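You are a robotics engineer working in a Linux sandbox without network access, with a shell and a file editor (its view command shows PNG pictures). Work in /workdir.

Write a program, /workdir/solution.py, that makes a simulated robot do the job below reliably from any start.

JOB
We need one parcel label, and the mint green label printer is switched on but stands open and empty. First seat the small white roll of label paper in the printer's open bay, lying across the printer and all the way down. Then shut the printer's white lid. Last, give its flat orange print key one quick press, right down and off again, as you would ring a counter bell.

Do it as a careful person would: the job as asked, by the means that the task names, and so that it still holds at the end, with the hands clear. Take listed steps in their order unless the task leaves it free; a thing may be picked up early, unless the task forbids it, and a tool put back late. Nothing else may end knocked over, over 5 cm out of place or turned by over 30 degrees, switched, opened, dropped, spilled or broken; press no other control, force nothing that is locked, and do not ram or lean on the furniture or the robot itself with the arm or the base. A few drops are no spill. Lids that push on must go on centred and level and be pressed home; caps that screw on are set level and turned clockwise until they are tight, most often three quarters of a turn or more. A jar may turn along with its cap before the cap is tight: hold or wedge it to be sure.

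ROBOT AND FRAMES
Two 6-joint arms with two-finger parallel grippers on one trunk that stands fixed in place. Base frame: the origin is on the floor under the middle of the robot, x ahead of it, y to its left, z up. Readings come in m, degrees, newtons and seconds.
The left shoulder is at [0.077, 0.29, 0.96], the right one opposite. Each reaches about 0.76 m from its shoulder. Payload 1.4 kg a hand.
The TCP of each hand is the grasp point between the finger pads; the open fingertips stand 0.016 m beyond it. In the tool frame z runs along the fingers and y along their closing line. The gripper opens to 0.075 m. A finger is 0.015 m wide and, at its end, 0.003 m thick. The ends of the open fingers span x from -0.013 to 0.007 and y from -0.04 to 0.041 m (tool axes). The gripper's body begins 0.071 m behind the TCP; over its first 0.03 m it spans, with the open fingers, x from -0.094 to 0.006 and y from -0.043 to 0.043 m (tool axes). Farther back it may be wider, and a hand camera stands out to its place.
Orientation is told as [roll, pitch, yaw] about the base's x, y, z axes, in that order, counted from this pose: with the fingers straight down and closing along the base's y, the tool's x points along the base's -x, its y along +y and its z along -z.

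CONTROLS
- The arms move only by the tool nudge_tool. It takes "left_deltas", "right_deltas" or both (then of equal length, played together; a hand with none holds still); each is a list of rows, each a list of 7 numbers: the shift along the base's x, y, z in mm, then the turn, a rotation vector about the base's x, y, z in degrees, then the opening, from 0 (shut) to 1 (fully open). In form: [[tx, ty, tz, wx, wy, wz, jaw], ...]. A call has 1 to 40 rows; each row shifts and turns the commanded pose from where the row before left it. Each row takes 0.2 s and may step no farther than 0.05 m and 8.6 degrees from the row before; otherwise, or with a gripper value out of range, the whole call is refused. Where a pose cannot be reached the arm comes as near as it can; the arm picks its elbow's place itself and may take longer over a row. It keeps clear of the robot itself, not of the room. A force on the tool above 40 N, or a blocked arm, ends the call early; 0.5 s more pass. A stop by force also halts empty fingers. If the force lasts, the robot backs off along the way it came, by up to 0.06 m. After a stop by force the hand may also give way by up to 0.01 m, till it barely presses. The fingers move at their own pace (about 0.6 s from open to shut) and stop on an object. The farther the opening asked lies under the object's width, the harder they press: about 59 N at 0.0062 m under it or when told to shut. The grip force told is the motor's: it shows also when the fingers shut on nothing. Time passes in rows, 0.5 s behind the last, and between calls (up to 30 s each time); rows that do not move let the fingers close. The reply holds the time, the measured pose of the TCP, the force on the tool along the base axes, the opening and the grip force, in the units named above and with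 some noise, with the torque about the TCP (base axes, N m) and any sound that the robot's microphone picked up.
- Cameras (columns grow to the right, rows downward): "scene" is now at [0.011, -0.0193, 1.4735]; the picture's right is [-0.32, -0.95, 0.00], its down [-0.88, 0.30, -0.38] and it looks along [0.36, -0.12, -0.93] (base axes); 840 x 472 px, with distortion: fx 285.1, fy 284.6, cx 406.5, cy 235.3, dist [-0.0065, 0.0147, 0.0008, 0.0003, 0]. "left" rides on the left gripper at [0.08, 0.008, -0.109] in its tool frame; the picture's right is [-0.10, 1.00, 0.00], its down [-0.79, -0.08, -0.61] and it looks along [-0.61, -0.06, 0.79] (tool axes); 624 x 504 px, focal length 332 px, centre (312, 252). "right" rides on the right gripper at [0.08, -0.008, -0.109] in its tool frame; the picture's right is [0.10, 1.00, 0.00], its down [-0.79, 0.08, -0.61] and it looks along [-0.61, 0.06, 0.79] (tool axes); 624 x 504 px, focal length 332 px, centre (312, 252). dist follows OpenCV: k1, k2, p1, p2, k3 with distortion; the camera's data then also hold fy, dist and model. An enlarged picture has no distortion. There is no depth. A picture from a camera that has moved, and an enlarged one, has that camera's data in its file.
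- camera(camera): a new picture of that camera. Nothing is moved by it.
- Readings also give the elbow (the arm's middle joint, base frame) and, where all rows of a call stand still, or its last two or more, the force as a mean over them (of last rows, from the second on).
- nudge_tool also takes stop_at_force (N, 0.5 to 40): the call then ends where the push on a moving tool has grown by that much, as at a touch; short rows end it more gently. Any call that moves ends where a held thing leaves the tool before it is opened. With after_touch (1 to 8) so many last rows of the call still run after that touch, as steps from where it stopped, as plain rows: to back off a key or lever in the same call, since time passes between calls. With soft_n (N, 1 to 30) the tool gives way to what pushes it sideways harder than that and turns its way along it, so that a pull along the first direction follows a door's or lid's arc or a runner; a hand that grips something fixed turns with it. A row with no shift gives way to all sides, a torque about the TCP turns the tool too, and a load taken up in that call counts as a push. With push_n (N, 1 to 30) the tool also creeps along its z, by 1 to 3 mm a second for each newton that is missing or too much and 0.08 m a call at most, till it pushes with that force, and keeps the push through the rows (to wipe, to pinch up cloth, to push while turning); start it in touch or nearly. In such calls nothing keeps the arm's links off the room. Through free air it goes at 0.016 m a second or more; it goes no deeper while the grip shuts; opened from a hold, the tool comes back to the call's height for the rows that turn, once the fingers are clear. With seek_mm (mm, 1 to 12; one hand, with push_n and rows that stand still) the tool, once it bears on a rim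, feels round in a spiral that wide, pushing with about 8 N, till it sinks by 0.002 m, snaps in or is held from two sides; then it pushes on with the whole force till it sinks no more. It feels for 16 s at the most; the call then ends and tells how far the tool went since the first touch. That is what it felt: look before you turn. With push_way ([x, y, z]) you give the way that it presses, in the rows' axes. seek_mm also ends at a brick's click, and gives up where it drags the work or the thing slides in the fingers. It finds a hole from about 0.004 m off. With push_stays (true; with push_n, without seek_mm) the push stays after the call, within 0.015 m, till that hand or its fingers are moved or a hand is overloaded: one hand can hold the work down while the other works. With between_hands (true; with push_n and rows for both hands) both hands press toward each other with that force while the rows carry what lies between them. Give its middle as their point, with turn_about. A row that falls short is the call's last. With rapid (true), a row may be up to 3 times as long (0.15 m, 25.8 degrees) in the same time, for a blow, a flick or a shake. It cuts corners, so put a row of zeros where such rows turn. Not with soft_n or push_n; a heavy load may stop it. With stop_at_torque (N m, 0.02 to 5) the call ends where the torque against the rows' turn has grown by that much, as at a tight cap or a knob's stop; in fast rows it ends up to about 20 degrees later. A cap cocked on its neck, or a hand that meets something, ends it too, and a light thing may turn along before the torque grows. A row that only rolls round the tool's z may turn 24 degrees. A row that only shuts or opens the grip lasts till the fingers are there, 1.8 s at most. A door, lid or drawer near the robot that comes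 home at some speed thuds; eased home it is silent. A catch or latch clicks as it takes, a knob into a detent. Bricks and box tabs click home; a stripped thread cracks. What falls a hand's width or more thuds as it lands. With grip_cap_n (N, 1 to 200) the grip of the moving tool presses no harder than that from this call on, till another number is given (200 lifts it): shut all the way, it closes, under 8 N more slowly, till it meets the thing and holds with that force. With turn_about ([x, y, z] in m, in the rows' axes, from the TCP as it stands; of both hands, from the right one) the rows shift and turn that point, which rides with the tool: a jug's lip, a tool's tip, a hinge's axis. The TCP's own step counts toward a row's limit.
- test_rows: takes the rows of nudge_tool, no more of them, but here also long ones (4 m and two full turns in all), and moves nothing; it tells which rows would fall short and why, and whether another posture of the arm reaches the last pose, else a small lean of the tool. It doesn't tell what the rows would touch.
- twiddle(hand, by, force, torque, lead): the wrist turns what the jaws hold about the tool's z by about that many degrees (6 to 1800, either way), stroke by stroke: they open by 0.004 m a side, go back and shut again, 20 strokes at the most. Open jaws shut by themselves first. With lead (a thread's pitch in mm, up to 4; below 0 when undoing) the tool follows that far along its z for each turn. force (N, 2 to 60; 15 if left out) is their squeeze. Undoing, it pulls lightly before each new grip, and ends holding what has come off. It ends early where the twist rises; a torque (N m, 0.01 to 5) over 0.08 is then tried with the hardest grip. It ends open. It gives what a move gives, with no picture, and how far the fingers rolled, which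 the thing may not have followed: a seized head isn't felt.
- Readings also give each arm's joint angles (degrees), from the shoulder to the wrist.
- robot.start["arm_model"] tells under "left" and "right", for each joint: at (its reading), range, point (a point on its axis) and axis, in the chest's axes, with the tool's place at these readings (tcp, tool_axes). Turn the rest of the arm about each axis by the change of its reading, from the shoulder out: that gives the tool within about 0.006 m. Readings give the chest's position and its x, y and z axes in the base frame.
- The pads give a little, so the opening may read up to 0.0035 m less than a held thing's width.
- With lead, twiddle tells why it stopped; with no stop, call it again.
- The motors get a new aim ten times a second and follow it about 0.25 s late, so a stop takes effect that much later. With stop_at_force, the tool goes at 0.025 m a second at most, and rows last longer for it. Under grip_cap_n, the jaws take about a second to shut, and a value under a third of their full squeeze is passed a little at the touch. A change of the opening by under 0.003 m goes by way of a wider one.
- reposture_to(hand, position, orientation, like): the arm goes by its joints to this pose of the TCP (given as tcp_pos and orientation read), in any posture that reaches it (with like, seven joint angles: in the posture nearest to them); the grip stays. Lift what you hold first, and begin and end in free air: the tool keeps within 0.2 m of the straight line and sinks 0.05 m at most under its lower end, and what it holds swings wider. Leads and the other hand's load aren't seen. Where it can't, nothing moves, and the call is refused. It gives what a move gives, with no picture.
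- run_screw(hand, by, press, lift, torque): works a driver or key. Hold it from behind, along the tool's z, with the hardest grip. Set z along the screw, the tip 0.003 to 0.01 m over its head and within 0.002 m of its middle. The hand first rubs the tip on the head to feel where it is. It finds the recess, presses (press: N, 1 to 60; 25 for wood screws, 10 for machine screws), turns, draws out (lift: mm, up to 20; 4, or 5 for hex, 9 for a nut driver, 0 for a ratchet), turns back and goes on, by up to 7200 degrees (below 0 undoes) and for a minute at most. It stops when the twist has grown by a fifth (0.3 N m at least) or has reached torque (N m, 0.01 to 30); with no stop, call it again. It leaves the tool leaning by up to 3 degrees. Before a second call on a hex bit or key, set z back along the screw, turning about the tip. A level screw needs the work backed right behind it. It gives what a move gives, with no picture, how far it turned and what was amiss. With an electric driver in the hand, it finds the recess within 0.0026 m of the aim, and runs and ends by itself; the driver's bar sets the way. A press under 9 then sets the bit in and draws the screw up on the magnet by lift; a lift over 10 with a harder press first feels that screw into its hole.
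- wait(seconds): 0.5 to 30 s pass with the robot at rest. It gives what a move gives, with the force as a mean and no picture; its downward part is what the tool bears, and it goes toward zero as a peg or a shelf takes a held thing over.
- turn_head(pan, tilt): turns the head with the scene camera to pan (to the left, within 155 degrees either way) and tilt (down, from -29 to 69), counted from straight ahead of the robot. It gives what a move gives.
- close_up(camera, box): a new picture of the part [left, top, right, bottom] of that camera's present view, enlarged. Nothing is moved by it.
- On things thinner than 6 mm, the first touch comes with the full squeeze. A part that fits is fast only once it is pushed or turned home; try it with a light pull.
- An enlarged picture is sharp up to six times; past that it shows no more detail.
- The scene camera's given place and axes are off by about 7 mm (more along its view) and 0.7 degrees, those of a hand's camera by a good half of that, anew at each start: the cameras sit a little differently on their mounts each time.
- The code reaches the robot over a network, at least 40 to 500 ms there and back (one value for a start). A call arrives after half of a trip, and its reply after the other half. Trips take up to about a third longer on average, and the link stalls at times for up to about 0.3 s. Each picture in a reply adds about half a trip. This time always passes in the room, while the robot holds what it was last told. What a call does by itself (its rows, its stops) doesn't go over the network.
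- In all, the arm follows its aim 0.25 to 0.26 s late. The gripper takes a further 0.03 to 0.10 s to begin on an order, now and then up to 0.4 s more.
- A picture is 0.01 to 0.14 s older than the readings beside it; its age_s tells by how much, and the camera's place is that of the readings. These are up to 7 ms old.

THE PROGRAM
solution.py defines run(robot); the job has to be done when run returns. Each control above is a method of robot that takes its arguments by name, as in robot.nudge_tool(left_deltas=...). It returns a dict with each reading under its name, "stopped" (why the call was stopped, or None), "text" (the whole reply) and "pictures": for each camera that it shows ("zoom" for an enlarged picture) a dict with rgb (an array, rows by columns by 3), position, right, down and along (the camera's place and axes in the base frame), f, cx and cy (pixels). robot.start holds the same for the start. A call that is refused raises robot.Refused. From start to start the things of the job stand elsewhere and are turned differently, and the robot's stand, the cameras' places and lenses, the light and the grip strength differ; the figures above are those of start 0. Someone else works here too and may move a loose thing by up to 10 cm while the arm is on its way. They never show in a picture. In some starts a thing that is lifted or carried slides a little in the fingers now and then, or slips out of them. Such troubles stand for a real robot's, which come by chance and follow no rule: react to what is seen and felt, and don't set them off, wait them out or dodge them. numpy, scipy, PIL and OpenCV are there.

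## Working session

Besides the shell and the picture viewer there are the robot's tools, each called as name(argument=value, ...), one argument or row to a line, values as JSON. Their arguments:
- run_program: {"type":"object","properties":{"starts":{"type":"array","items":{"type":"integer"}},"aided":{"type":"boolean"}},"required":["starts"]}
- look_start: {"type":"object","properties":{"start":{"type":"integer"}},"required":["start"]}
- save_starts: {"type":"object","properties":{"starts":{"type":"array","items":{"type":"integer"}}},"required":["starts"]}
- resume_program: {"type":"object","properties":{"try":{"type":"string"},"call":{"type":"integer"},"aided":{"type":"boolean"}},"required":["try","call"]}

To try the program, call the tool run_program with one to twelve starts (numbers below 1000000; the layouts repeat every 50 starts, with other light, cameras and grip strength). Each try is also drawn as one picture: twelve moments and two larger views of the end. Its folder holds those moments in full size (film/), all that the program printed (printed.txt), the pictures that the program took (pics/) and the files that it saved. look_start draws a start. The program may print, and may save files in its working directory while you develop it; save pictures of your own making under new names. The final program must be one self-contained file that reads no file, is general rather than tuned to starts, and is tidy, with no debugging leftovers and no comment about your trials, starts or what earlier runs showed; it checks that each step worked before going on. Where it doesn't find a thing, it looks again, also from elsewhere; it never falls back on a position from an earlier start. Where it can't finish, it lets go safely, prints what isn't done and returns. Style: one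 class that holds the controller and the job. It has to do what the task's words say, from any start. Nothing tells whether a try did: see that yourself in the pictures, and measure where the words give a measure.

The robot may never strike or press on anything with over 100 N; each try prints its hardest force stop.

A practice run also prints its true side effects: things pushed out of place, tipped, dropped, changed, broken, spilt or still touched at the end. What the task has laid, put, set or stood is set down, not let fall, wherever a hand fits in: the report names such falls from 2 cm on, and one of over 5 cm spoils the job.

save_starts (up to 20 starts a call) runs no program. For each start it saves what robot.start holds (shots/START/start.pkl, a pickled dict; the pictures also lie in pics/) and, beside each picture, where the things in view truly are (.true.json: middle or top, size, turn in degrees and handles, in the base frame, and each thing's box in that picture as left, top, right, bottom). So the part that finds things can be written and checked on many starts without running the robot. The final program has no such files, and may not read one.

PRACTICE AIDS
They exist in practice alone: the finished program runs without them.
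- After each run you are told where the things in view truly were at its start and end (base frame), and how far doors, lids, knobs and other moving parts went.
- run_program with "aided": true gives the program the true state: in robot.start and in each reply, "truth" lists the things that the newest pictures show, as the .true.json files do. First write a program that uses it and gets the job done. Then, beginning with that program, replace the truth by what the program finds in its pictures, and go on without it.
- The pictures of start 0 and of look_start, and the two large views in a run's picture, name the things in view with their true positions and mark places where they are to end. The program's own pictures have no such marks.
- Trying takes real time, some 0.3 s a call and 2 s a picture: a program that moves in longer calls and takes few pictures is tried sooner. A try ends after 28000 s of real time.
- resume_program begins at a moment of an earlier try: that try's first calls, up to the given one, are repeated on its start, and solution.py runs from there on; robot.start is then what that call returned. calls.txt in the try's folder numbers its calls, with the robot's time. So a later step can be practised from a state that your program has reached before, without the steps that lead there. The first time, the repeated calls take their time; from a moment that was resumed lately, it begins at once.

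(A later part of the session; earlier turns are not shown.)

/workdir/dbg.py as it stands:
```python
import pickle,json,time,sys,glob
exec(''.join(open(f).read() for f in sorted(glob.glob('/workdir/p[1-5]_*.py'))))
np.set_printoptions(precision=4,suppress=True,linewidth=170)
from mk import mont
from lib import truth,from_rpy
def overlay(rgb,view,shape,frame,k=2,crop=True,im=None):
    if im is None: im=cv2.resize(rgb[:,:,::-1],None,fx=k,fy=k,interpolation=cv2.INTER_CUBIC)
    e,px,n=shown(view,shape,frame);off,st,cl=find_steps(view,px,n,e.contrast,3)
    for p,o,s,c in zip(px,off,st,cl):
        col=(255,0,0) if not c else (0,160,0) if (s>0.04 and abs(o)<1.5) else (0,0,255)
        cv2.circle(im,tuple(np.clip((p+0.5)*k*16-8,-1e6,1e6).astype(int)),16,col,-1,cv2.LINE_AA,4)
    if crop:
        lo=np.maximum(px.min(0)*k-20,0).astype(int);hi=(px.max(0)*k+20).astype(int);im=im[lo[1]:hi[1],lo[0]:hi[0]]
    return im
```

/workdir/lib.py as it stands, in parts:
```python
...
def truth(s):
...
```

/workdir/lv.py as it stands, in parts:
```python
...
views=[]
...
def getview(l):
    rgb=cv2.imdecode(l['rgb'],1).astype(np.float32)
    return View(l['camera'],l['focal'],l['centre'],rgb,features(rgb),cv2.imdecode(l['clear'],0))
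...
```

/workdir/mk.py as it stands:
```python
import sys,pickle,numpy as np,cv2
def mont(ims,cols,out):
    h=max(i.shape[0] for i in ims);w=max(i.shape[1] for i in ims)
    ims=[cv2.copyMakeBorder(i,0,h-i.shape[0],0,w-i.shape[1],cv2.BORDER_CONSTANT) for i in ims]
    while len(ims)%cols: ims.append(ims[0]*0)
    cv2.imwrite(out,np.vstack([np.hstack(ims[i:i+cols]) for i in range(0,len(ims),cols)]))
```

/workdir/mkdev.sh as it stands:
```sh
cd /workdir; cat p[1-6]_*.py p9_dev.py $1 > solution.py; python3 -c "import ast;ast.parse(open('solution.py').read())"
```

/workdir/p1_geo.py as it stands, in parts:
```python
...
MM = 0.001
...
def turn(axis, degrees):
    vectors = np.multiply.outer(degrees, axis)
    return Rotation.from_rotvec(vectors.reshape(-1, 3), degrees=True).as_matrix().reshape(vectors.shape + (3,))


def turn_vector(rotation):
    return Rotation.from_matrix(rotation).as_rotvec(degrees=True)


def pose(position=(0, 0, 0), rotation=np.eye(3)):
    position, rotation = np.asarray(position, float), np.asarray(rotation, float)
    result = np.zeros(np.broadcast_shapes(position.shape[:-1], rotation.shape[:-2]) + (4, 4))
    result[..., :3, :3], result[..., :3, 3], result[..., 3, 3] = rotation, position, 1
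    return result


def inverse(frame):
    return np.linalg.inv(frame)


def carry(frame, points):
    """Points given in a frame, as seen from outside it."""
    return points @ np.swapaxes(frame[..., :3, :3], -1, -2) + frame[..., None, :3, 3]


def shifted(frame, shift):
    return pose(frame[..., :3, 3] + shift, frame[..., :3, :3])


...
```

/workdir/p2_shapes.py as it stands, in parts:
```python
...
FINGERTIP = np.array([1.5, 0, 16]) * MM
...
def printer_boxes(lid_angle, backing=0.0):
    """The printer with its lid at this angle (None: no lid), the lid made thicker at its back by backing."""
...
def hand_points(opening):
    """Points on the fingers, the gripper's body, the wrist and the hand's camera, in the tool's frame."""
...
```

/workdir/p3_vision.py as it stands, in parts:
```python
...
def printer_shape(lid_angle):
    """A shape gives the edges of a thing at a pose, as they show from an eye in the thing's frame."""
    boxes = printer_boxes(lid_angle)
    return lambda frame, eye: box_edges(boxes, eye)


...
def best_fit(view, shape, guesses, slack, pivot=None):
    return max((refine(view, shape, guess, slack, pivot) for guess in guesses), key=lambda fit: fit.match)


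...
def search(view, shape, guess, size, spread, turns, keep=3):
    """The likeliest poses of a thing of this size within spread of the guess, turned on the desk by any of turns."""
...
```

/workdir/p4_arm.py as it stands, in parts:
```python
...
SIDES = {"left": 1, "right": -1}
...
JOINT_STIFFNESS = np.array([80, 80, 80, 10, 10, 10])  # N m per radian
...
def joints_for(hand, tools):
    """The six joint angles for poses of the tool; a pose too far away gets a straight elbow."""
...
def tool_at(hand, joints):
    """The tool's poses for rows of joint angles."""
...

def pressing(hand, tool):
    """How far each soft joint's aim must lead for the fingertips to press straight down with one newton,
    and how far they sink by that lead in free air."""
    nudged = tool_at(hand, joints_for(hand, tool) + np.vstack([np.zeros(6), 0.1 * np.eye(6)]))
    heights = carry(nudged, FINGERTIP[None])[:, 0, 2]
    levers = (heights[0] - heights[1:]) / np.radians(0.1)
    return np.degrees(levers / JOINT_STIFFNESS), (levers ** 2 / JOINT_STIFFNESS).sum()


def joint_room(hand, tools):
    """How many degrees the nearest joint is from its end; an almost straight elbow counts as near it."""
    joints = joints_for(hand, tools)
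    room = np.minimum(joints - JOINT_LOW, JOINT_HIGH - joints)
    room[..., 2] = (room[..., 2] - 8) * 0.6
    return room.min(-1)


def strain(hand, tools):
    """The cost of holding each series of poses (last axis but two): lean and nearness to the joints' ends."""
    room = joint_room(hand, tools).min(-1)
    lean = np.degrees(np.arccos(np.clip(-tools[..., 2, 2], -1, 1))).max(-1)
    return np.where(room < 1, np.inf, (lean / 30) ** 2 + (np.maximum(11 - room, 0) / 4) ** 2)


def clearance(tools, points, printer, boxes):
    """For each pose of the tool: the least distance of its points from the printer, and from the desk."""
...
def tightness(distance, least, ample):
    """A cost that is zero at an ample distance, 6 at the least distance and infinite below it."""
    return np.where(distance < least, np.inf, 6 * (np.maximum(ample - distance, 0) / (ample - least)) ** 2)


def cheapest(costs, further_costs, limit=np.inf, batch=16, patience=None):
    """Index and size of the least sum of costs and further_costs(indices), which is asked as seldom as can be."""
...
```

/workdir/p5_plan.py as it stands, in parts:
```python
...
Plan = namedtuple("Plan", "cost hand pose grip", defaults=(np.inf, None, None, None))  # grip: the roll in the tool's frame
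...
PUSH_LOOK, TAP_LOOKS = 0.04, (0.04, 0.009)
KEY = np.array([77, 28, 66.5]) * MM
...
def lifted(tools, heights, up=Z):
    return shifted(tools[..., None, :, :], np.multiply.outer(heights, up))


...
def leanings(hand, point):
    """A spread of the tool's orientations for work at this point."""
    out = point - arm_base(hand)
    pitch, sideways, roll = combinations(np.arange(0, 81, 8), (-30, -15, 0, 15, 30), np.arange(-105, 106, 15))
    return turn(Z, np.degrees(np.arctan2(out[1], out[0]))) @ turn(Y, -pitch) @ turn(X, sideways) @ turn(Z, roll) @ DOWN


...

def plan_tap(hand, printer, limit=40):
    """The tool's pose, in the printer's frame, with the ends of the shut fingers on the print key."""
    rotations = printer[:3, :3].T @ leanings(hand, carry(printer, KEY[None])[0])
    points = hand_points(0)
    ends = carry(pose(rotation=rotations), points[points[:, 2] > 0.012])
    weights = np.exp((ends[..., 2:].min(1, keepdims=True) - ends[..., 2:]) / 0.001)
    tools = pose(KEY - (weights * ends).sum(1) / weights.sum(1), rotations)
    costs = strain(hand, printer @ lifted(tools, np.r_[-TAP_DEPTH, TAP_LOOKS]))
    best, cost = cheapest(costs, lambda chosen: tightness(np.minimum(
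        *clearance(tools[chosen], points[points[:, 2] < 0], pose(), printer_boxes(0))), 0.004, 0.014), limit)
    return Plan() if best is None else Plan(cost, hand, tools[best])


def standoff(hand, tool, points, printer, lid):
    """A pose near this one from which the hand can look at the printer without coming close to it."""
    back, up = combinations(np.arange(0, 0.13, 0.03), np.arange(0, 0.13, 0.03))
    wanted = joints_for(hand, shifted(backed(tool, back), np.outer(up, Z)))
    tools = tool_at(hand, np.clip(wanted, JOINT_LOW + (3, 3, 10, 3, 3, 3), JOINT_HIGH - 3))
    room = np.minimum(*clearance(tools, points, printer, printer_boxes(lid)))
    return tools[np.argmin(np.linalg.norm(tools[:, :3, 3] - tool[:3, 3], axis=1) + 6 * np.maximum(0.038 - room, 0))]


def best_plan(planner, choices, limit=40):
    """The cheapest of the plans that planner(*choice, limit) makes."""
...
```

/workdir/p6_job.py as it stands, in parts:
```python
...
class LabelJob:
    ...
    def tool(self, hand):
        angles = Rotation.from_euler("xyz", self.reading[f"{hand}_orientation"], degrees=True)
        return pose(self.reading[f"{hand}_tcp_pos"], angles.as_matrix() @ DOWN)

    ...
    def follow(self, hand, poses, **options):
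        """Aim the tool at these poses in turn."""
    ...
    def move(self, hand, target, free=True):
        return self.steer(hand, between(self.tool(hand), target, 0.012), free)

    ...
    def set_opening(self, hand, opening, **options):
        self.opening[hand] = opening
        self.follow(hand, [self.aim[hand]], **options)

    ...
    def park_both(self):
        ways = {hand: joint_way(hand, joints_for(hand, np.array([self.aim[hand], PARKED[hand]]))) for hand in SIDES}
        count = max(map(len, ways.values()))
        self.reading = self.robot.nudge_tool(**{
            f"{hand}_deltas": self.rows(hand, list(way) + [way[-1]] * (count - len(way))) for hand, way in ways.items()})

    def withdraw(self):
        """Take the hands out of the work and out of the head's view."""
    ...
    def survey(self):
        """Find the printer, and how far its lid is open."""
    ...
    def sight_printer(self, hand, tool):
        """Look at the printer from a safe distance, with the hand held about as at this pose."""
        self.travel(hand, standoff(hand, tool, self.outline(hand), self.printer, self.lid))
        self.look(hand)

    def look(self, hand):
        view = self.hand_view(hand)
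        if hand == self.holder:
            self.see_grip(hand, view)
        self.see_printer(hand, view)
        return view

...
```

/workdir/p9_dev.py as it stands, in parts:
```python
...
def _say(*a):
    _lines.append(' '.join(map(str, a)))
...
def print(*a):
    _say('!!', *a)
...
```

run_program(
  starts=[5,9,10],
  aided=true,
)

```text
start 5: the program crashed; ended at 218 s after 171 calls; force stops 0; side effects: none; picture: runs/020_start5/film.png
truly, at the start (base frame, m): thermal label roll middle [0.548, -0.271, 0.766], turned 86.0 degrees; printer roll bay top [0.615, -0.003, 0.762], turned 6.0 degrees; printer roll lid middle [0.61, 0.049, 0.846], turned to 105.0 degrees (shut 0.0, open 105.0); print key middle [0.65, -0.077, 0.813], slid to -0.0 (shut 0.0, open 0.002); printer power switch middle [0.609, -0.066, 0.813], slid to 0.012 (shut 0.0, open 0.012); label printer middle [0.621, -0.061, 0.779], turned 6.0 degrees
truly, at the end (base frame, m): thermal label roll middle [0.548, -0.271, 0.766], turned 86.0 degrees; printer roll bay top [0.615, -0.003, 0.762], turned 6.0 degrees; printer roll lid middle [0.61, 0.05, 0.846], turned to 105.0 degrees (shut 0.0, open 105.0); print key middle [0.65, -0.077, 0.814], slid to -0.0 (shut 0.0, open 0.002); printer power switch middle [0.609, -0.066, 0.813], slid to 0.012 (shut 0.0, open 0.012); label printer middle [0.621, -0.061, 0.779], turned 6.0 degrees; cardboard offcut middle [0.93, -0.11, 0.752], turned -60.0 degrees; block eraser middle [0.97, -0.04, 0.759], turned -70.0 degrees; sealing wax cup middle [1.05, -0.034, 0.759], turned -90.0 degrees; wax warmer switch middle [1.04, 0.096, 0.783], slid to 0.0 (shut 0.0, open 0.012); index card middle [0.74, 0.29, 0.751], turned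 -87.0 degrees; index card middle [0.86, 0.29, 0.751], turned -90.0 degrees; wax warmer middle [1.08, 0.09, 0.765], turned -90.0 degrees; journal middle [1.078, -0.248, 0.792], turned -88.0 degrees
truly, parts that move: printer roll lid turns from 0 (shut) to 105 (open) degrees: 105 at the start, 105 to 105 on the way, 105 at the end; print key slides from 0 (shut) to 2 (open) mm: -0 at the start, -0 to 2.2 on the way, -0 at the end; printer power switch slides from 0 (shut) to 12 (open) mm: 12 at the start, 12 to 12 on the way, 12 at the end; wax warmer switch slides from 0 (shut) to 12 (open) mm: 0 at the start, 0 to 0 on the way, 0 at the end
Traceback (most recent call last):
  File "solution.py", line 1278, in run
    job.run()
    ~~~~~~~^^
  File "solution.py", line 1308, in _run
    base = hover(rep == 0)
  File "solution.py", line 1296, in hover
    self.move(hand, up(0.025)); self.move(hand, up(0.012))
                                ~~~~~~~~~^^^^^^^^^^^^^^^^^
  File "solution.py", line 881, in move
    return self.steer(hand, between(self.tool(hand), target, 0.012), free)
           ~~~~~~~~~~^^^^^^^^^^^^^^^^^^^^^^^^^^^^^^^^^^^^^^^^^^^^^^^^^^^^^
  File "solution.py", line 1231, in steer
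    m = super().steer(hand, poses, *a, **k); _lines[-1] += ' miss ' + str(m * 1e3); return m
  File "solution.py", line 873, in steer
    self.follow(hand, tool_at(hand, np.clip(aims, JOINT_LOW + 0.5, JOINT_HIGH - 0.5)))
    ~~~~~~~~~~~^^^^^^^^^^^^^^^^^^^^^^^^^^^^^^^^^^^^^^^^^^^^^^^^^^^^^^^^^^^^^^^^^^^^^^^
  File "solution.py", line 1224, in follow
    try: super().follow(hand, poses, **o)
         ~~~~~~~~~~~~~~^^^^^^^^^^^^^^^^^^
  File "solution.py", line 864, in follow
    raise Setback("the arm was stopped on its way")
<run_path>.Setback: the arm was stopped on its way

start 9: the program crashed; ended at 218 s after 222 calls; force stops 0; side effects: none; picture: runs/020_start9/film.png
truly, at the start (base frame, m): thermal label roll middle [0.486, -0.279, 0.766], turned 141.0 degrees; printer roll lid middle [0.721, 0.023, 0.846], turned to 105.0 degrees (shut 0.0, open 105.0); print key middle [0.598, -0.028, 0.813], slid to -0.0 (shut 0.0, open 0.002); printer power switch middle [0.605, 0.014, 0.813], slid to 0.012 (shut 0.0, open 0.012); label printer middle [0.611, 0.003, 0.779], turned -80.0 degrees
truly, at the end (base frame, m): thermal label roll middle [0.486, -0.279, 0.766], turned 141.0 degrees; printer roll bay top [0.669, 0.014, 0.762], turned -80.0 degrees; printer roll lid middle [0.721, 0.023, 0.846], turned to 105.0 degrees (shut 0.0, open 105.0); print key middle [0.598, -0.028, 0.814], slid to -0.0 (shut 0.0, open 0.002); printer power switch middle [0.605, 0.014, 0.813], slid to 0.012 (shut 0.0, open 0.012); label printer middle [0.611, 0.003, 0.779], turned -80.0 degrees; cardboard offcut middle [0.93, -0.11, 0.752], turned -60.0 degrees; index card middle [0.74, 0.29, 0.751], turned -87.0 degrees; index card middle [0.86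, 0.29, 0.751], turned -90.0 degrees
truly, parts that move: printer roll lid turns from 0 (shut) to 105 (open) degrees: 105 at the start, 105 to 105 on the way, 105 at the end; print key slides from 0 (shut) to 2 (open) mm: -0 at the start, -0 to 2.2 on the way, -0 at the end; printer power switch slides from 0 (shut) to 12 (open) mm: 12 at the start, 12 to 12 on the way, 12 at the end
Traceback (most recent call last):
  File "solution.py", line 1278, in run
    job.run()
    ~~~~~~~^^
  File "solution.py", line 1308, in _run
    base = hover(rep == 0)
  File "solution.py", line 1296, in hover
    self.move(hand, up(0.025)); self.move(hand, up(0.012))
    ~~~~~~~~~^^^^^^^^^^^^^^^^^
  File "solution.py", line 881, in move
    return self.steer(hand, between(self.tool(hand), target, 0.012), free)
           ~~~~~~~~~~^^^^^^^^^^^^^^^^^^^^^^^^^^^^^^^^^^^^^^^^^^^^^^^^^^^^^
  File "solution.py", line 1231, in steer
    m = super().steer(hand, poses, *a, **k); _lines[-1] += ' miss ' + str(m * 1e3); return m
  File "solution.py", line 873, in steer
    self.follow(hand, tool_at(hand, np.clip(aims, JOINT_LOW + 0.5, JOINT_HIGH - 0.5)))
    ~~~~~~~~~~~^^^^^^^^^^^^^^^^^^^^^^^^^^^^^^^^^^^^^^^^^^^^^^^^^^^^^^^^^^^^^^^^^^^^^^^
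  File "solution.py", line 1224, in follow
    try: super().follow(hand, poses, **o)
         ~~~~~~~~~~~~~~^^^^^^^^^^^^^^^^^^
  File "solution.py", line 864, in follow
    raise Setback("the arm was stopped on its way")
<run_path>.Setback: the arm was stopped on its way

start 10: the program crashed; ended at 177 s after 168 calls; force stops 1, the hardest at 40 N; side effects: none; picture: runs/020_start10/film.png
truly, at the start (base frame, m): thermal label roll middle [0.454, -0.162, 0.766], turned 30.0 degrees; printer roll bay top [0.397, -0.005, 0.762], turned 65.0 degrees; printer roll lid middle [0.349, 0.017, 0.846], turned to 105.0 degrees (shut 0.0, open 105.0); print key middle [0.479, -0.013, 0.813], slid to -0.0 (shut 0.0, open 0.002); printer power switch middle [0.448, -0.043, 0.813], slid to 0.012 (shut 0.0, open 0.012); label printer middle [0.45, -0.03, 0.779], turned 65.0 degrees
truly, at the end (base frame, m): thermal label roll middle [0.454, -0.162, 0.766], turned 30.0 degrees; printer roll bay top [0.397, -0.005, 0.762], turned 65.0 degrees; printer roll lid middle [0.349, 0.017, 0.846], turned to 105.0 degrees (shut 0.0, open 105.0); print key middle [0.478, -0.013, 0.814], slid to -0.0 (shut 0.0, open 0.002); printer power switch middle [0.448, -0.043, 0.813], slid to 0.012 (shut 0.0, open 0.012); label printer middle [0.45, -0.03, 0.779], turned 65.0 degrees; index card middle [0.69, 0.34, 0.751], turned -87.0 degrees; cardboard offcut middle [0.88, -0.06, 0.752], turned -60.0 degrees
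truly, parts that move: printer roll lid turns from 0 (shut) to 105 (open) degrees: 105 at the start, 105 to 105 on the way, 105 at the end; print key slides from 0 (shut) to 2 (open) mm: -0 at the start, -0 to 2.2 on the way, -0 at the end; printer power switch slides from 0 (shut) to 12 (open) mm: 12 at the start, 12 to 12 on the way, 12 at the end
Traceback (most recent call last):
  File "solution.py", line 1278, in run
    job.run()
    ~~~~~~~^^
  File "solution.py", line 1308, in _run
    base = hover(rep == 0)
  File "solution.py", line 1296, in hover
    self.move(hand, up(0.025)); self.move(hand, up(0.012))
                                ~~~~~~~~~^^^^^^^^^^^^^^^^^
  File "solution.py", line 881, in move
    return self.steer(hand, between(self.tool(hand), target, 0.012), free)
           ~~~~~~~~~~^^^^^^^^^^^^^^^^^^^^^^^^^^^^^^^^^^^^^^^^^^^^^^^^^^^^^
  File "solution.py", line 1231, in steer
    m = super().steer(hand, poses, *a, **k); _lines[-1] += ' miss ' + str(m * 1e3); return m
  File "solution.py", line 873, in steer
    self.follow(hand, tool_at(hand, np.clip(aims, JOINT_LOW + 0.5, JOINT_HIGH - 0.5)))
    ~~~~~~~~~~~^^^^^^^^^^^^^^^^^^^^^^^^^^^^^^^^^^^^^^^^^^^^^^^^^^^^^^^^^^^^^^^^^^^^^^^
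  File "solution.py", line 1224, in follow
    try: super().follow(hand, poses, **o)
         ~~~~~~~~~~~~~~^^^^^^^^^^^^^^^^^^
  File "solution.py", line 864, in follow
    raise Setback("the arm was stopped on its way")
<run_path>.Setback: the arm was stopped on its way
```

```bash
cd /workdir; for r in runs/020*; do echo $r; grep XX $r/dev.txt; done; grep  stopped runs/020*/dev.txt | cut -c1-330 | awk 'NR%4==1'
```

```text
runs/020_start10
XX lean 0 right lead [0.  0.3 0.2 0.  0.3 0. ] mm/N 4.0
XX A 1+0 1+0 2+0 2+0 3+0 1+0
XX S 1+0 2+0 STOP4 3+0 1+0 2+0
XX S2 1+0 1+0 3+0 1+0 1+0 2+0
XX F 2+0 2+0 1+0 1+0 2+0 3+0
runs/020_start5
XX lean 32 right lead [ 0.   0.4  0.3  0.9 -0.2  0.1] mm/N 9.1
XX A 1+0 1+0 1+0 1+0 1+0 1+0
XX S 1+0 1+0 1+0 1+0 1+0 1+0
XX S2 1+0 1+0 1+0 1+0 1+0 1+0
XX F 1+0 1+1 1+0 1+0 1+1 1+0
runs/020_start9
XX lean 24 right lead [ 0.   0.4  0.3  0.6 -0.2  0.1] mm/N 7.1
XX A 1+0 1+0 1+0 1+0 1+0 1+0
XX S 1+0 1+0 1+0 1+0 1+0 1+0
XX S2 1+0 1+0 1+0 1+0 1+0 1+0
XX F 1+1 1+0 1+0 1+1 1+0 1+0
runs/020_start10/dev.txt:  t75.3 r n6 d [ -8 -10 -28] Fz 1.5 op 0.0001 stopped in row 6 (right hand): the force on the tool passed its limit at 40 N (the readings are from after the stop); the commanded pose is now the measured one ['heard: click, click, click, click', 'stops so far: 1, the hardest at 40 N', 'stopped in row 6 (r
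```

```bash
cd /workdir; tail -4 runs/020_start10/dev.txt | cut -c1-700; python3 - <<'E'
s=open('p5_plan.py').read()
old=s[s.index('def plan_tap('):s.index('def standoff(')]
new='''def plan_tap(hand, printer, limit=40):
    """The tool's pose, in the printer's frame, with the ends of the shut fingers on the print key.

    The fingers lean, so that the wrist gives way and cushions the key's stop; an upright hand bounces off it.
    """
    rotations = printer[:3, :3].T @ leanings(hand, carry(printer, KEY[None])[0])
    points = hand_points(0)
    ends = carry(pose(rotation=rotations), points[points[:, 2] > 0.012])
    weights = np.exp((ends[..., 2:].min(1, keepdims=True) - ends[..., 2:]) / 0.001)
    tools = pose(KEY - (weights * ends).sum(1) / weights.sum(1), rotations)
    cushion = np.linalg.norm(levers(hand, printer @ tools)[:, 3:], axis=1)
    costs = strain(hand, printer @ lifted(tools, np.r_[-0.01, TAP_LOOKS])) + tightness(cushion, 0.07, 0.14)
    best, cost = cheapest(costs, lambda chosen: tightness(np.minimum(
        *clearance(tools[chosen], points[points[:, 2] < 0], pose(), printer_boxes(0))), 0.004, 0.014), limit)
    return Plan() if best is None else Plan(cost, hand, tools[best])


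'''
s=s.replace(old,new); open('p5_plan.py','w').write(s)
s=open('p4_arm.py').read()
old=s[s.index('def pressing('):s.index('def joint_room(')]
new='''def levers(hand, tools):
    """How far the fingertips sink for each radian that a joint turns."""
    nudged = tool_at(hand, joints_for(hand, tools)[..., None, :] + np.vstack([np.zeros(6), 0.1 * np.eye(6)]))
    heights = carry(nudged, FINGERTIP[None])[..., 0, 2]
    return (heights[..., :1] - heights[..., 1:]) / np.radians(0.1)


'''
s=s.replace(old,new); open('p4_arm.py','w').write(s)
E
cat lib.py | head -40
cat > t4.py <<'E'
from dbg import *
np.set_printoptions(precision=0)
for s in range(40):
    t=truth(s); b=t['printer roll bay'] if 'printer roll bay' in t else None
    print(s, list(t)[:3] if s==0 else '')
    break
E
python3 t4.py; sed -n 1,25p t3.py
```

```text
  t172.8 r n1 d [ 0  0 -3] Fz 1.7 op 0.0001  ['stops so far: 1, the hardest at 40 N']
  t174.6 r n5 d [-17 -21 -27] Fz -1.0 op 0.0001  ['a touch in row 2; it went on from row 5', 'heard: click, click, click', 'stops so far: 1, the hardest at 40 N']
  t175.6 r n1 d [21 21 65] Fz -1.2 op 0.0001  ['stops so far: 1, the hardest at 40 N'] miss [22.4 23.7 74.9]
  t176.5 r n8 d [ -7  -6 -33] Fz -0.6 op 0.0001  ['right hand out of reach, approached as far as the arm can: row 1 (row 1: joint 4 at its end (1 is at the shoulder); short by 0.022 m and 1.0 degrees)', 'stops so far: 1, the hardest at 40 N']
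import numpy as np, cv2, pickle, json
from scipy.spatial.transform import Rotation as Ro
np.set_printoptions(precision=4,suppress=True,linewidth=150)
DOWN=np.diag([-1.,1,-1])
def rot(v): return Ro.from_rotvec(v).as_matrix()
def rz(d): return rot([0,0,np.radians(d)])
def ry(d): return rot([0,np.radians(d),0])
def rx(d): return rot([np.radians(d),0,0])
def from_rpy(o): return Ro.from_euler('xyz',o,degrees=True).as_matrix()@DOWN
def to_rpy(R): return Ro.from_matrix(R@DOWN).as_euler('xyz',degrees=True)
def proj(p,X):
    d=np.array(X)-p['position']
    return np.stack([p['cx']+p['f']*(d@p['right'])/(d@p['along']),p['cy']+p['f']*(d@p['down'])/(d@p['along'])],-1)
LO=np.array([-148,-88,2,-88,2,-118.]);HI=np.array([173,118,175,88,178,118.])
def ik(hand,p,R):
    side=1 if hand=='left' else -1
    x,z=R[...,0],R[...,2]
    W=p-0.1663*z-0.044*x-np.array([0.06,0.3*side,0.96])
    az=np.arctan2(W[...,1],W[...,0]);c,s=np.cos(az),np.sin(az)
    zr,zt=z[...,0]*c+z[...,1]*s,-z[...,0]*s+z[...,1]*c
    pitch=np.arctan2(zr,-z[...,2])
    u=np.hypot(W[...,0],W[...,1])-0.02-0.074*np.sin(pitch);w=W[...,2]+0.074*np.cos(pitch)
    a,b=0.264,np.hypot(0.245,0.06);d=np.hypot(u,w)
    bend=np.arccos(np.clip((d*d-a*a-b*b)/(2*a*b),-1,1))
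    q2=np.arctan2(u,w)-np.arctan2(b*np.sin(bend),a+b*np.cos(bend))
    q4=bend+np.arctan2(0.06,0.245)
    q5=np.pi-pitch-q2-q4
    q6=np.arcsin(zt)
    back=-np.stack([np.cos(pitch)*c,np.cos(pitch)*s,np.sin(pitch)],-1)
    q7=np.arctan2(np.sum(np.cross(back,x)*z,-1),np.sum(back*x,-1))
    return np.degrees(np.stack([-side*az,q2,q4,q5,np.pi/2+side*q6,-side*q7],-1)),a+b-d
def truth(s):
    T={}
    for c in ['left','right','scene']:
        for t in json.load(open(f'/workdir/shots/{s}/pics/000_{c}.true.json'))['things']: T[t['name']]=t
    l=T['printer roll lid'];pc=np.array(T['label printer']['centre']);u=pc-l['pivot'];u[2]=0
    a=np.degrees(np.arctan2(u[1],u[0]));y=T['label printer']['yaw']-90;a=y+180*round((a-y)/180)
    O=(np.array(l['pivot'])+rz(a)@[0.044,0,0]+pc-rz(a)@[0.0583,0,0]+T['print key']['centre']-rz(a)@[0.077,0.028,0])/3;O[2]=0.75
    r=T['thermal label roll']
    return O,a,np.array(r['centre']),r['yaw']
from dbg import *
for s in range(40):
    O,yaw,rc,ryaw=truth(s);P=pose(O,turn(Z,yaw));t=time.time();out=[]
    def show(f):
        c,h,w=min(((r[0],h,r[1]) for h in SIDES for r in [f(h)]),key=lambda e:e[0])
        if w is None: return '   none       '
        w=w if w.ndim==2 else w[1]
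        return f'{h[0]} {c:4.1f} lean{np.degrees(np.arccos(-w[2,2])):3.0f}'
    a=show(lambda h:plan_push(h,P,105,0));t1=time.time()-t
    print(f'{s:2d} {O[0]:.2f} {O[1]:5.2f} {yaw:4.0f} | full',a,'| half',show(lambda h:plan_push(h,P,105,50)),'| rest',show(lambda h:plan_push(h,P,45,0)),'| key',show(lambda h:plan_tap(h,P)),round(t1,1),round(time.time()-t,1))Traceback (most recent call last):
  File "/workdir/t4.py", line 4, in <module>
    t=truth(s); b=t['printer roll bay'] if 'printer roll bay' in t else None
                                           ^^^^^^^^^^^^^^^^^^^^^^^
ValueError: The truth value of an array with more than one element is ambiguous. Use a.any() or a.all()
```

```bash
cd /workdir; cat > t4.py <<'E'
from dbg import *
np.set_printoptions(precision=2)
for s in range(40):
    O,yaw,rc,ryaw=truth(s);P=pose(O,turn(Z,yaw));t=time.time()
    p=best_plan(plan_tap,[(h,P) for h in SIDES]);T=P@p.pose
    print(f'{s:2d} {O[0]:.2f} {O[1]:5.2f} {yaw:4.0f} {p.hand[0]} {p.cost:.1f} lean {np.degrees(np.arccos(-T[2,2])):.0f}',levers(p.hand,T),joints_for(p.hand,T).round().astype(int),round(time.time()-t,1))
E
python3 t4.py
cat > e9.py <<'E'

def _run(self):
    self.park_both(); self.survey()
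    plan = best_plan(plan_tap, [(hand, self.printer) for hand in SIDES]); hand = plan.hand
    self.sight_printer(hand, self.printer @ shifted(plan.pose, TAP_LOOKS[0] * Z))
    self.set_opening(hand, 0)
    def low(): return carry(inverse(self.printer) @ self.tool(hand), hand_points(0))[:, 2].min() - KEY[2] - 0.0009
    def aims(base, rows):
        rows = np.array(rows, float)
        return tool_at(hand, joints_for(hand, shifted(base, -np.outer(rows[:, 0] * MM, Z))) + np.outer(rows[:, 1], lead))
    lever = levers(hand, self.printer @ plan.pose); lead = np.degrees(lever / JOINT_STIFFNESS)
    _say('XX lean', round(np.degrees(np.arccos(-plan.pose[2, 2]))), hand, 'lever', lever * 100)
    def up(h): return self.printer @ shifted(plan.pose, h * Z)
    self.move(hand, up(0.03)); self.look(hand)
    def n(): return self.reading['text'].count('click')
    def hover(look):
        self.move(hand, up(0.025)); self.move(hand, up(0.012))
        if look: self.look(hand)
        for k in range(5):
            if low() < 0.004: break
            self.follow(hand, [shifted(self.aim[hand], -min(low() - 0.0025, 0.005) * Z)])
            if n(): out.append('EARLY')
        return shifted(self.aim[hand], -max(low(), 0) * Z)
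    A = [(0.5, 0), (2, 1), (2.5, 2.5), (2.5, 6)]
    for name, rows in (('A', A + [(-20, 0)]), ('A2', A + [(2, 1), (-20, 0)]), ('Q', [(1, 0), (2.5, 2), (2.5, 6), (-20, 0)]), ('A3', [(0.5, 0), (2, 1), (2.5, 3), (2.5, 5), (-5, 0), (-25, 0)])):
        out = []
        for rep in range(6):
            base = hover(rep == 0)
            try: self.follow(hand, aims(base, rows)); out.append(n())
            except Setback: out.append(f'STOP{n()}')
        _say('XX', name, *out)
    self.withdraw()
LabelJob.run = _run
E
sh mkdev.sh e9.py
```

```text
 0 0.55  0.03   39 l 1.0 lean 28 [-0.    0.54  0.33  0.09  0.09 -0.02] [11 54 70 36 71 96] 0.1
 1 0.55 -0.11   62 r 1.0 lean 28 [ 0.    0.54  0.33  0.09  0.09 -0.02] [19 53 70 36 71 96] 0.0
 2 0.53  0.04   17 l 1.0 lean 28 [ 0.    0.55  0.33  0.09 -0.09  0.02] [ 31  56  66  37 109 -96] 0.0
 3 0.53  0.09  -64 l 1.0 lean 28 [ 0.    0.56  0.33  0.09 -0.09  0.02] [ 36  60  57  42 109 -96] 0.0
 4 0.44  0.15  -17 l 1.1 lean 24 [ 0.    0.47  0.32  0.11 -0.05  0.02] [  23   33  104   20   92 -100] 0.0
 5 0.61 -0.00  -84 r 1.1 lean 32 [ 0.    0.61  0.38  0.13  0.05 -0.02] [16 62 54 33 87 86] 0.1
 6 0.53  0.13  -79 l 1.0 lean 28 [ 0.    0.53  0.32  0.09 -0.09  0.02] [ 35  53  71  35 109 -95] 0.1
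 7 0.50  0.02  -56 l 1.0 lean 28 [ 0.    0.58  0.34  0.09 -0.09  0.02] [ 42  64  49  46 109 -96] 0.1
 8 0.46  0.14  129 r 1.0 lean 28 [ 0.    0.56  0.33  0.09  0.09 -0.02] [46 59 60 40 71 96] 0.1
 9 0.67  0.01 -170 r 1.0 lean 28 [-0.    0.58  0.34  0.09  0.09 -0.02] [18 64 49 45 71 96] 0.1
10 0.40 -0.01  -25 r 1.0 lean 28 [ 0.    0.48  0.3   0.09  0.1  -0.02] [23 41 92 26 71 94] 0.1
11 0.58  0.08  -81 r 1.1 lean 32 [ 0.    0.62  0.39  0.14 -0.04  0.02] [  33   62   55   31   92 -101] 0.1
12 0.48 -0.09  112 l 1.0 lean 28 [-0.    0.46  0.3   0.08  0.1  -0.02] [31 38 98 23 71 94] 0.1
13 0.62  0.03  125 l 1.0 lean 28 [-0.    0.52  0.32  0.09  0.1  -0.02] [14 49 79 31 71 95] 0.0
14 0.47  0.05  105 r 1.0 lean 28 [ 0.    0.52  0.32  0.09 -0.1   0.02] [ 59  50  76  33 109 -95] 0.1
15 0.48  0.15   51 l 1.0 lean 28 [ 0.    0.42  0.28  0.08  0.1  -0.02] [ -4  32 109  19  70  93] 0.1
16 0.50 -0.05   97 r 1.0 lean 28 [ 0.    0.49  0.31  0.09 -0.1   0.02] [ 50  43  88  27 109 -94] 0.1
17 0.50  0.19  -71 l 1.0 lean 28 [ 0.    0.49  0.31  0.09 -0.1   0.02] [ 30  44  88  28 109 -95] 0.1
18 0.48  0.08 -125 r 1.1 lean 28 [ 0.    0.47  0.3   0.08 -0.1   0.02] [ 49  40  95  25 109 -94] 0.1
19 0.46  0.10  -39 r 1.1 lean 24 [ 0.    0.59  0.36  0.11 -0.05  0.02] [  43   60   54   42   92 -101] 0.1
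20 0.49  0.14 -150 l 1.1 lean 28 [-0.    0.41  0.28  0.08  0.1  -0.02] [ 17  29 113  18  70  92] 0.1
21 0.47 -0.02  -17 r 1.0 lean 28 [ 0.    0.54  0.33  0.09 -0.09  0.02] [ 40  54  69  36 109 -96] 0.1
22 0.56 -0.03   50 l 1.1 lean 28 [ 0.    0.56  0.33  0.09 -0.09  0.02] [ 35  59  60  40 109 -96] 0.1
23 0.50  0.07 -157 l 1.0 lean 28 [ 0.    0.45  0.29  0.08  0.1  -0.02] [ 25  36 102  22  70  93] 0.1
24 0.60 -0.05 -164 r 1.1 lean 24 [ 0.    0.5   0.33  0.11 -0.05  0.02] [  29   39   93   24   92 -100] 0.1
25 0.49  0.07   31 l 1.0 lean 28 [ 0.    0.48  0.3   0.09 -0.1   0.02] [ 30  41  92  26 109 -94] 0.1
26 0.61  0.09 -117 l 1.1 lean 24 [ 0.    0.59  0.36  0.11 -0.05  0.02] [  32   62   50   44   92 -101] 0.1
27 0.52  0.20  150 l 1.1 lean 24 [ 0.    0.36  0.3   0.11 -0.05  0.02] [ 20  15 131  11  93 -98] 0.1
28 0.58  0.01  -69 r 1.1 lean 32 [-0.    0.61  0.38  0.13  0.05 -0.02] [19 61 56 32 87 86] 0.1
29 0.46  0.03  -31 r 1.0 lean 28 [ 0.    0.54  0.33  0.09  0.09 -0.02] [23 55 67 37 71 96] 0.1
30 0.60  0.13  116 l 1.0 lean 28 [ 0.    0.47  0.3   0.08 -0.1   0.02] [ 25  39  96  24 109 -94] 0.1
31 0.55 -0.01  -22 r 1.1 lean 32 [ 0.    0.62  0.39  0.14  0.04 -0.02] [ 22  60  57  30  88 101] 0.1
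32 0.50  0.11   99 l 1.1 lean 28 [ 0.    0.38  0.27  0.08 -0.1   0.02] [ 30  26 119  16 110 -91] 0.1
33 0.70 -0.01 -161 r 1.1 lean 32 [ 0.    0.6   0.38  0.13  0.05 -0.02] [18 58 60 30 87 86] 0.1
34 0.52  0.12  -13 l 1.1 lean 24 [ 0.    0.55  0.35  0.11 -0.05  0.02] [  22   49   74   33   92 -101] 0.1
35 0.47  0.09  -52 l 1.0 lean 28 [ 0.    0.51  0.32  0.09 -0.1   0.02] [ 38  48  81  31 109 -95] 0.1
36 0.52  0.24  -95 l 1.1 lean 24 [ 0.    0.48  0.33  0.11 -0.05  0.02] [  22   35  100   21   92 -100] 0.1
37 0.61  0.10  139 l 1.1 lean 28 [ 0.    0.48  0.3   0.08 -0.1   0.02] [ 31  41  93  25 109 -94] 0.1
38 0.45  0.10    2 l 1.1 lean 28 [ 0.    0.47  0.3   0.08 -0.1   0.02] [ 32  39  96  24 109 -94] 0.1
39 0.50  0.19  -43 l 1.0 lean 28 [ 0.    0.51  0.31  0.09  0.1  -0.02] [ 5 47 83 30 71 95] 0.1
```

run_program(
  starts=[10,20,27,9],
  aided=true,
)

```text
start 10: the program ran to its end; ended at 144 s after 123 calls; force stops 0; side effects: none; picture: runs/021_start10/film.png
truly, at the start (base frame, m): thermal label roll middle [0.454, -0.162, 0.766], turned 30.0 degrees; printer roll bay top [0.397, -0.005, 0.762], turned 65.0 degrees; printer roll lid middle [0.349, 0.017, 0.846], turned to 105.0 degrees (shut 0.0, open 105.0); print key middle [0.479, -0.013, 0.813], slid to -0.0 (shut 0.0, open 0.002); printer power switch middle [0.448, -0.043, 0.813], slid to 0.012 (shut 0.0, open 0.012); label printer middle [0.45, -0.03, 0.779], turned 65.0 degrees
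truly, at the end (base frame, m): thermal label roll middle [0.454, -0.162, 0.766], turned 30.0 degrees; printer roll bay top [0.397, -0.005, 0.762], turned 65.0 degrees; printer roll lid middle [0.349, 0.017, 0.846], turned to 105.0 degrees (shut 0.0, open 105.0); print key middle [0.479, -0.013, 0.814], slid to -0.0 (shut 0.0, open 0.002)
truly, parts that move: printer roll lid turns from 0 (shut) to 105 (open) degrees: 105 at the start, 105 to 105 on the way, 105 at the end; print key slides from 0 (shut) to 2 (open) mm: -0 at the start, -0 to 0.3 on the way, -0 at the end; printer power switch slides from 0 (shut) to 12 (open) mm: 12 at the start, 12 to 12 on the way, 12 at the end

start 20: the program ran to its end; ended at 156 s after 133 calls; force stops 0; side effects: none; picture: runs/021_start20/film.png
truly, at the start (base frame, m): thermal label roll middle [0.444, -0.221, 0.766], turned 125.0 degrees; printer roll bay top [0.492, 0.144, 0.762], turned -60.0 degrees; printer roll lid middle [0.538, 0.171, 0.846], turned to 105.0 degrees (shut 0.0, open 105.0); print key middle [0.439, 0.081, 0.813], slid to -0.0 (shut 0.0, open 0.002); printer power switch middle [0.432, 0.123, 0.813], slid to 0.012 (shut 0.0, open 0.012); label printer middle [0.441, 0.115, 0.779], turned -60.0 degrees; index card middle [0.64, 0.34, 0.751], turned -87.0 degrees
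truly, at the end (base frame, m): thermal label roll middle [0.444, -0.221, 0.766], turned 125.0 degrees; printer roll bay top [0.492, 0.144, 0.762], turned -60.0 degrees; printer roll lid middle [0.538, 0.171, 0.846], turned to 105.0 degrees (shut 0.0, open 105.0); print key middle [0.439, 0.081, 0.814], slid to -0.0 (shut 0.0, open 0.002); printer power switch middle [0.432, 0.123, 0.813], slid to 0.012 (shut 0.0, open 0.012); label printer middle [0.441, 0.115, 0.779], turned -60.0 degrees
truly, parts that move: printer roll lid turns from 0 (shut) to 105 (open) degrees: 105 at the start, 105 to 105 on the way, 105 at the end; print key slides from 0 (shut) to 2 (open) mm: -0 at the start, -0 to 0.2 on the way, -0 at the end; printer power switch slides from 0 (shut) to 12 (open) mm: 12 at the start, 12 to 12 on the way, 12 at the end

start 27: the program ran to its end; ended at 193 s after 128 calls; force stops 0; side effects: none; picture: runs/021_start27/film.png
truly, at the start (base frame, m): thermal label roll middle [0.41, -0.169, 0.766], turned 17.0 degrees; printer roll bay top [0.518, 0.202, 0.762], turned -120.0 degrees; printer roll lid middle [0.564, 0.175, 0.846], turned to 105.0 degrees (shut 0.0, open 105.0); print key middle [0.437, 0.216, 0.813], slid to -0.0 (shut 0.0, open 0.002); printer power switch middle [0.47, 0.243, 0.813], slid to 0.012 (shut 0.0, open 0.012); label printer middle [0.467, 0.231, 0.779], turned -120.0 degrees
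truly, at the end (base frame, m): thermal label roll middle [0.41, -0.169, 0.766], turned 17.0 degrees; printer roll bay top [0.518, 0.202, 0.762], turned -120.0 degrees; printer roll lid middle [0.564, 0.175, 0.846], turned to 105.0 degrees (shut 0.0, open 105.0); print key middle [0.437, 0.216, 0.814], slid to -0.0 (shut 0.0, open 0.002); printer power switch middle [0.47, 0.243, 0.813], slid to 0.012 (shut 0.0, open 0.012); label printer middle [0.467, 0.231, 0.779], turned -120.0 degrees
truly, parts that move: printer roll lid turns from 0 (shut) to 105 (open) degrees: 105 at the start, 105 to 105 on the way, 105 at the end; print key slides from 0 (shut) to 2 (open) mm: -0 at the start, -0 to -0 on the way, -0 at the end; printer power switch slides from 0 (shut) to 12 (open) mm: 12 at the start, 12 to 12 on the way, 12 at the end

start 9: the program crashed; ended at 18 s after 9 calls; force stops 0; side effects: none; picture: runs/021_start9/film.png
truly, at the start (base frame, m): thermal label roll middle [0.486, -0.279, 0.766], turned 141.0 degrees; printer roll lid middle [0.721, 0.023, 0.846], turned to 105.0 degrees (shut 0.0, open 105.0); print key middle [0.598, -0.028, 0.813], slid to -0.0 (shut 0.0, open 0.002); printer power switch middle [0.605, 0.014, 0.813], slid to 0.012 (shut 0.0, open 0.012); label printer middle [0.611, 0.003, 0.779], turned -80.0 degrees
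truly, at the end (base frame, m): thermal label roll middle [0.486, -0.279, 0.766], turned 141.0 degrees; printer roll bay top [0.669, 0.013, 0.762], turned -80.0 degrees; printer roll lid middle [0.721, 0.023, 0.846], turned to 105.0 degrees (shut 0.0, open 105.0); print key middle [0.598, -0.028, 0.813], slid to -0.0 (shut 0.0, open 0.002); printer power switch middle [0.605, 0.014, 0.813], slid to 0.012 (shut 0.0, open 0.012); label printer middle [0.611, 0.003, 0.779], turned -80.0 degrees; cardboard offcut middle [0.93, -0.11, 0.752], turned -60.0 degrees; index card middle [0.74, 0.29, 0.751], turned -87.0 degrees; block eraser middle [0.97, -0.04, 0.759], turned -70.0 degrees; index card middle [0.86, 0.29, 0.751], turned -90.0 degrees
truly, parts that move: printer roll lid turns from 0 (shut) to 105 (open) degrees: 105 at the start, 105 to 105 on the way, 105 at the end; print key slides from 0 (shut) to 2 (open) mm: -0 at the start, -0 to -0 on the way, -0 at the end; printer power switch slides from 0 (shut) to 12 (open) mm: 12 at the start, 12 to 12 on the way, 12 at the end
Traceback (most recent call last):
  File "solution.py", line 1280, in run
    job.run()
    ~~~~~~~^^
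  File "solution.py", line 1296, in _run
    self.move(hand, up(0.03)); self.look(hand)
                               ~~~~~~~~~^^^^^^
  File "solution.py", line 999, in look
    self.see_printer(hand, view)
    ~~~~~~~~~~~~~~~~^^^^^^^^^^^^
  File "solution.py", line 1254, in see_printer
    super().see_printer(hand, *a, **k); f = self.printer; self.note('printer', f)
    ~~~~~~~~~~~~~~~~~~~^^^^^^^^^^^^^^^
  File "solution.py", line 987, in see_printer
    raise Setback("the printer is not where it was")
<run_path>.Setback: the printer is not where it was
```

```bash
cd /workdir; for r in runs/021*; do echo $r; grep XX $r/dev.txt; done; grep  stopped runs/021*/dev.txt | cut -c1-230
```

```text
runs/021_start10
XX lean 28 right lever [ 0.  48.  30.4  8.5  9.9 -1.5]
XX A 1 1 1 1 1 1
XX A2 1 1 1 1 1 1
XX Q 1 1 1 1 1 1
XX A3 1 1 1 1 1 1
runs/021_start20
XX lean 28 right lever [ 0.  51.2 31.4  8.3 10.  -1.5]
XX A 1 1 1 1 1 1
XX A2 1 1 1 1 1 1
XX Q 1 1 1 2 1 2
XX A3 1 1 1 1 1 1
runs/021_start27
XX lean 24 left lever [ 0.  36.8 30.4 11.7 -5.8  1.9]
XX A 2 1 1 2 2 1
XX A2 1 1 1 1 1 1
XX Q 1 1 2 1 1 2
XX A3 1 1 1 1 1 1
runs/021_start9
XX lean 28 right lever [ 0.  57.6 32.5  7.4  9.9 -1.3]
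```

```bash
cd /workdir; cat runs/021_start9/dev.txt | cut -c1-200; python3 lv.py 021_start9 2,3 1
```

```text
view 0 head 
view 1 zoom  <0.86/654> head printer [675.1   0.2 747.5] y-170.9 [0. 0.] lid 104.0
  t14.2 r n18 d [ 350  398 -130] Fz 1.2 op 0.0749   miss [-0.3  0.7  1.5]
view 2 right 0.94 <0.81/559> printer [665.6  13.5 741.3] y-167.3 [ 2.5 -0. ] tip [ 76.8  32.5 113. ]
  t16.6 r n1 d [0 0 0] Fz -0.9 op 0.0001  
XX lean 28 right lever [ 0.  57.6 32.5  7.4  9.9 -1.3]
  t17.6 r n2 d [ -4  12 -18] Fz 1.0 op 0.0001   miss [-3.3 -1.8 -6.9]
view 3 right 0.94 <0.31/208>
```

View /workdir/v/lv.png

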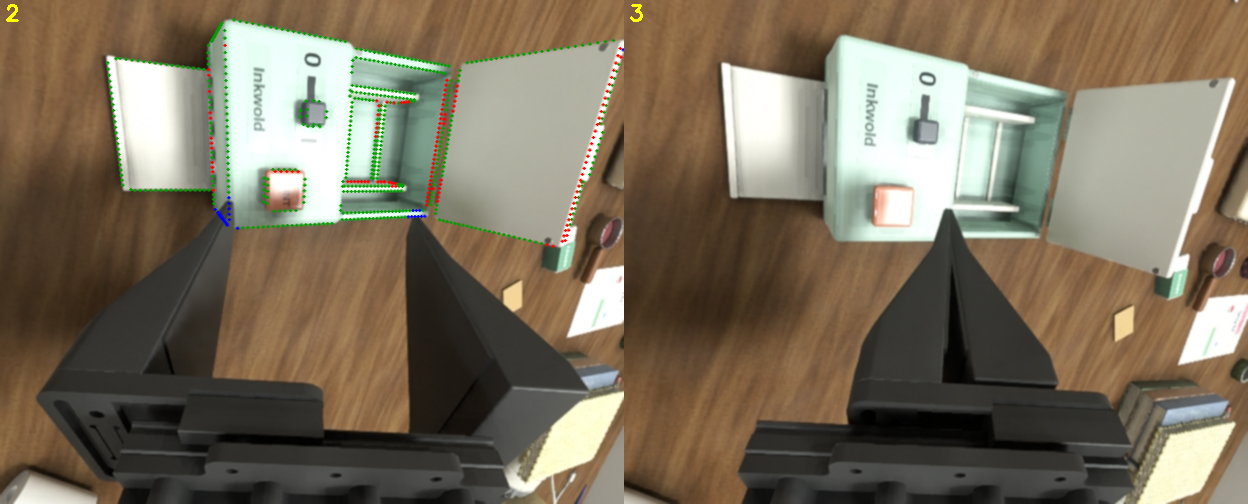

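```bash
cd /workdir; cat > g4.py <<'E'
import sys; sys.argv=['x','021_start9']
from lv import *
np.set_printoptions(precision=1)
P=views[2][1][0]['pose']
for i in (2,3):
    l=views[i][0];v=getview(l);T=l['tool']
    print(i,T[:3,3]*1e3,joints_for('right',T))
    sh=printer_shape(l['lid'])
    best=None
    for dz in (-0.03,-0.015,0,0.015):
        g=search(v,sh,shifted(P,dz*Z),0.15,0.05,np.arange(-12,13,4))
        f=best_fit(v,sh,g,(0.02,0.02,0.02,6,6,6),T[:3,3])
        print(dz,round(f.match,2),f.pose[:3,3]*1e3,turn_vector(f.pose[:3,:3]@P[:3,:3].T),'tip',carry(inverse(f.pose)@T,FINGERTIP[None])[0]*1e3)
for l in L:
    if l['kind']=='move': r=l['reading'];print(r['right_tcp_pos'],r['right_orientation'],[r[k] for k in r if 'joint' in k and 'right' in k], joints_for('right',l['poses'][-1]))
E
python3 g4.py
```

```text
2 [599.2 -41.8 871.2] [16.6 62.7 42.8 53.2 71.9 96.2]
-0.03 0.82 [665.5  13.6 740.7] [ 0.1  0.2 -0. ] tip [ 77.2  32.3 113.5]
-0.015 0.81 [665.6  13.5 741.3] [0. 0. 0.] tip [ 76.9  32.5 113. ]
0 0.82 [665.6  13.5 741.3] [0. 0. 0.] tip [ 76.9  32.5 113. ]
0.015 0.81 [665.6  13.5 741.3] [0. 0. 0.] tip [ 76.9  32.5 113. ]
3 [594.4 -34.6 850.1] [16.9 73.5 25.7 64.2 70.  93.2]
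-0.03 0.79 [645.8   8.9 718.2] [-0.9  3.3  0.2] tip [ 67.8  23.9 111.6]
-0.015 0.79 [645.8   8.9 718.2] [-0.9  3.3  0.2] tip [ 67.8  23.9 111.6]
0 0.32 [640.    9.8 731.3] [-0.7 -2.5  1.1] tip [ 51.5  27.4 104.2]
0.015 0.27 [627.9  12.3 752. ] [-1.  -0.3 -0. ] tip [42.8 32.6 81.9]
[0.5992, -0.0418, 0.8712] [20.4, 19.1, -72.7] [[16.6, 62.6, 0.0, 43.1, 53.0, 71.9, 96.3], [20.0, -20.0]] [16.4 62.6 43.7 52.3 71.5 96.2]
[0.5988, -0.0417, 0.8702] [20.3, 19.3, -72.7] [[16.6, 62.8, 0.0, 43.0, 53.0, 71.7, 96.2], [20.0, -20.0]] [16.5 62.7 43.2 52.7 71.7 96.2]
[0.5944, -0.0346, 0.8501] [16.6, 20.1, -70.3] [[16.9, 73.2, 0.0, 26.3, 63.8, 69.9, 93.2], [20.0, 0.0]] [17.3 73.4 25.5 63.7 69.8 93. ]
```

```bash
cd /workdir; ls runs/021_start9/pics; cat runs/021_start9/calls.txt; for f in runs/021_start9/pics/*right.json; do echo $f; cat $f | tr -d '\n ' | cut -c1-400; echo; done; cat >> g4.py <<'E'
for i in (2,3): print(views[i][0]['camera'][:3,3]*1e3, views[i][0]['camera'][:3,2]*1e3)
E
python3 g4.py | tail -2
```

```text
000_left.json
000_left.png
000_right.json
000_right.png
000_scene.json
000_scene.png
003_scene.json
003_scene.png
004_zoom.json
004_zoom.png
007_right.json
007_right.png
010_right.json
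010_right.png
1 2.6 s nudge_tool
2 3.9 s turn_head
3 4.0 s camera
4 4.2 s close_up
5 14.2 s nudge_tool
6 14.2 s camera
7 16.6 s nudge_tool
8 17.6 s nudge_tool
9 17.7 s camera
runs/021_start9/pics/000_right.json
{"position":[0.2559,-0.2114,1.0965],"right":[-0.0971,0.9952,0.0038],"down":[0.7944,0.0751,0.6027],"along":[0.5997,0.0615,-0.7979],"f":332.3,"cx":312.0,"cy":252.0,"age_s":0.031}

runs/021_start9/pics/007_right.json
{"position":[0.5421,-0.0145,0.993],"right":[0.897,0.2548,0.3612],"down":[0.1425,-0.9403,0.3093],"along":[0.4184,-0.226,-0.8797],"f":332.3,"cx":312.0,"cy":252.0,"age_s":0.041}

runs/021_start9/pics/010_right.json
{"position":[0.5438,-0.0096,0.9728],"right":[0.9008,0.3153,0.2984],"down":[0.2248,-0.9268,0.3008],"along":[0.3715,-0.204,-0.9057],"f":332.3,"cx":312.0,"cy":252.0,"age_s":0.018}

[542.3 -17.  984.1] [ 414.6 -225.6 -881.6]
[543.5 -12.8 966.4] [ 370.4 -203.3 -906.4]
```

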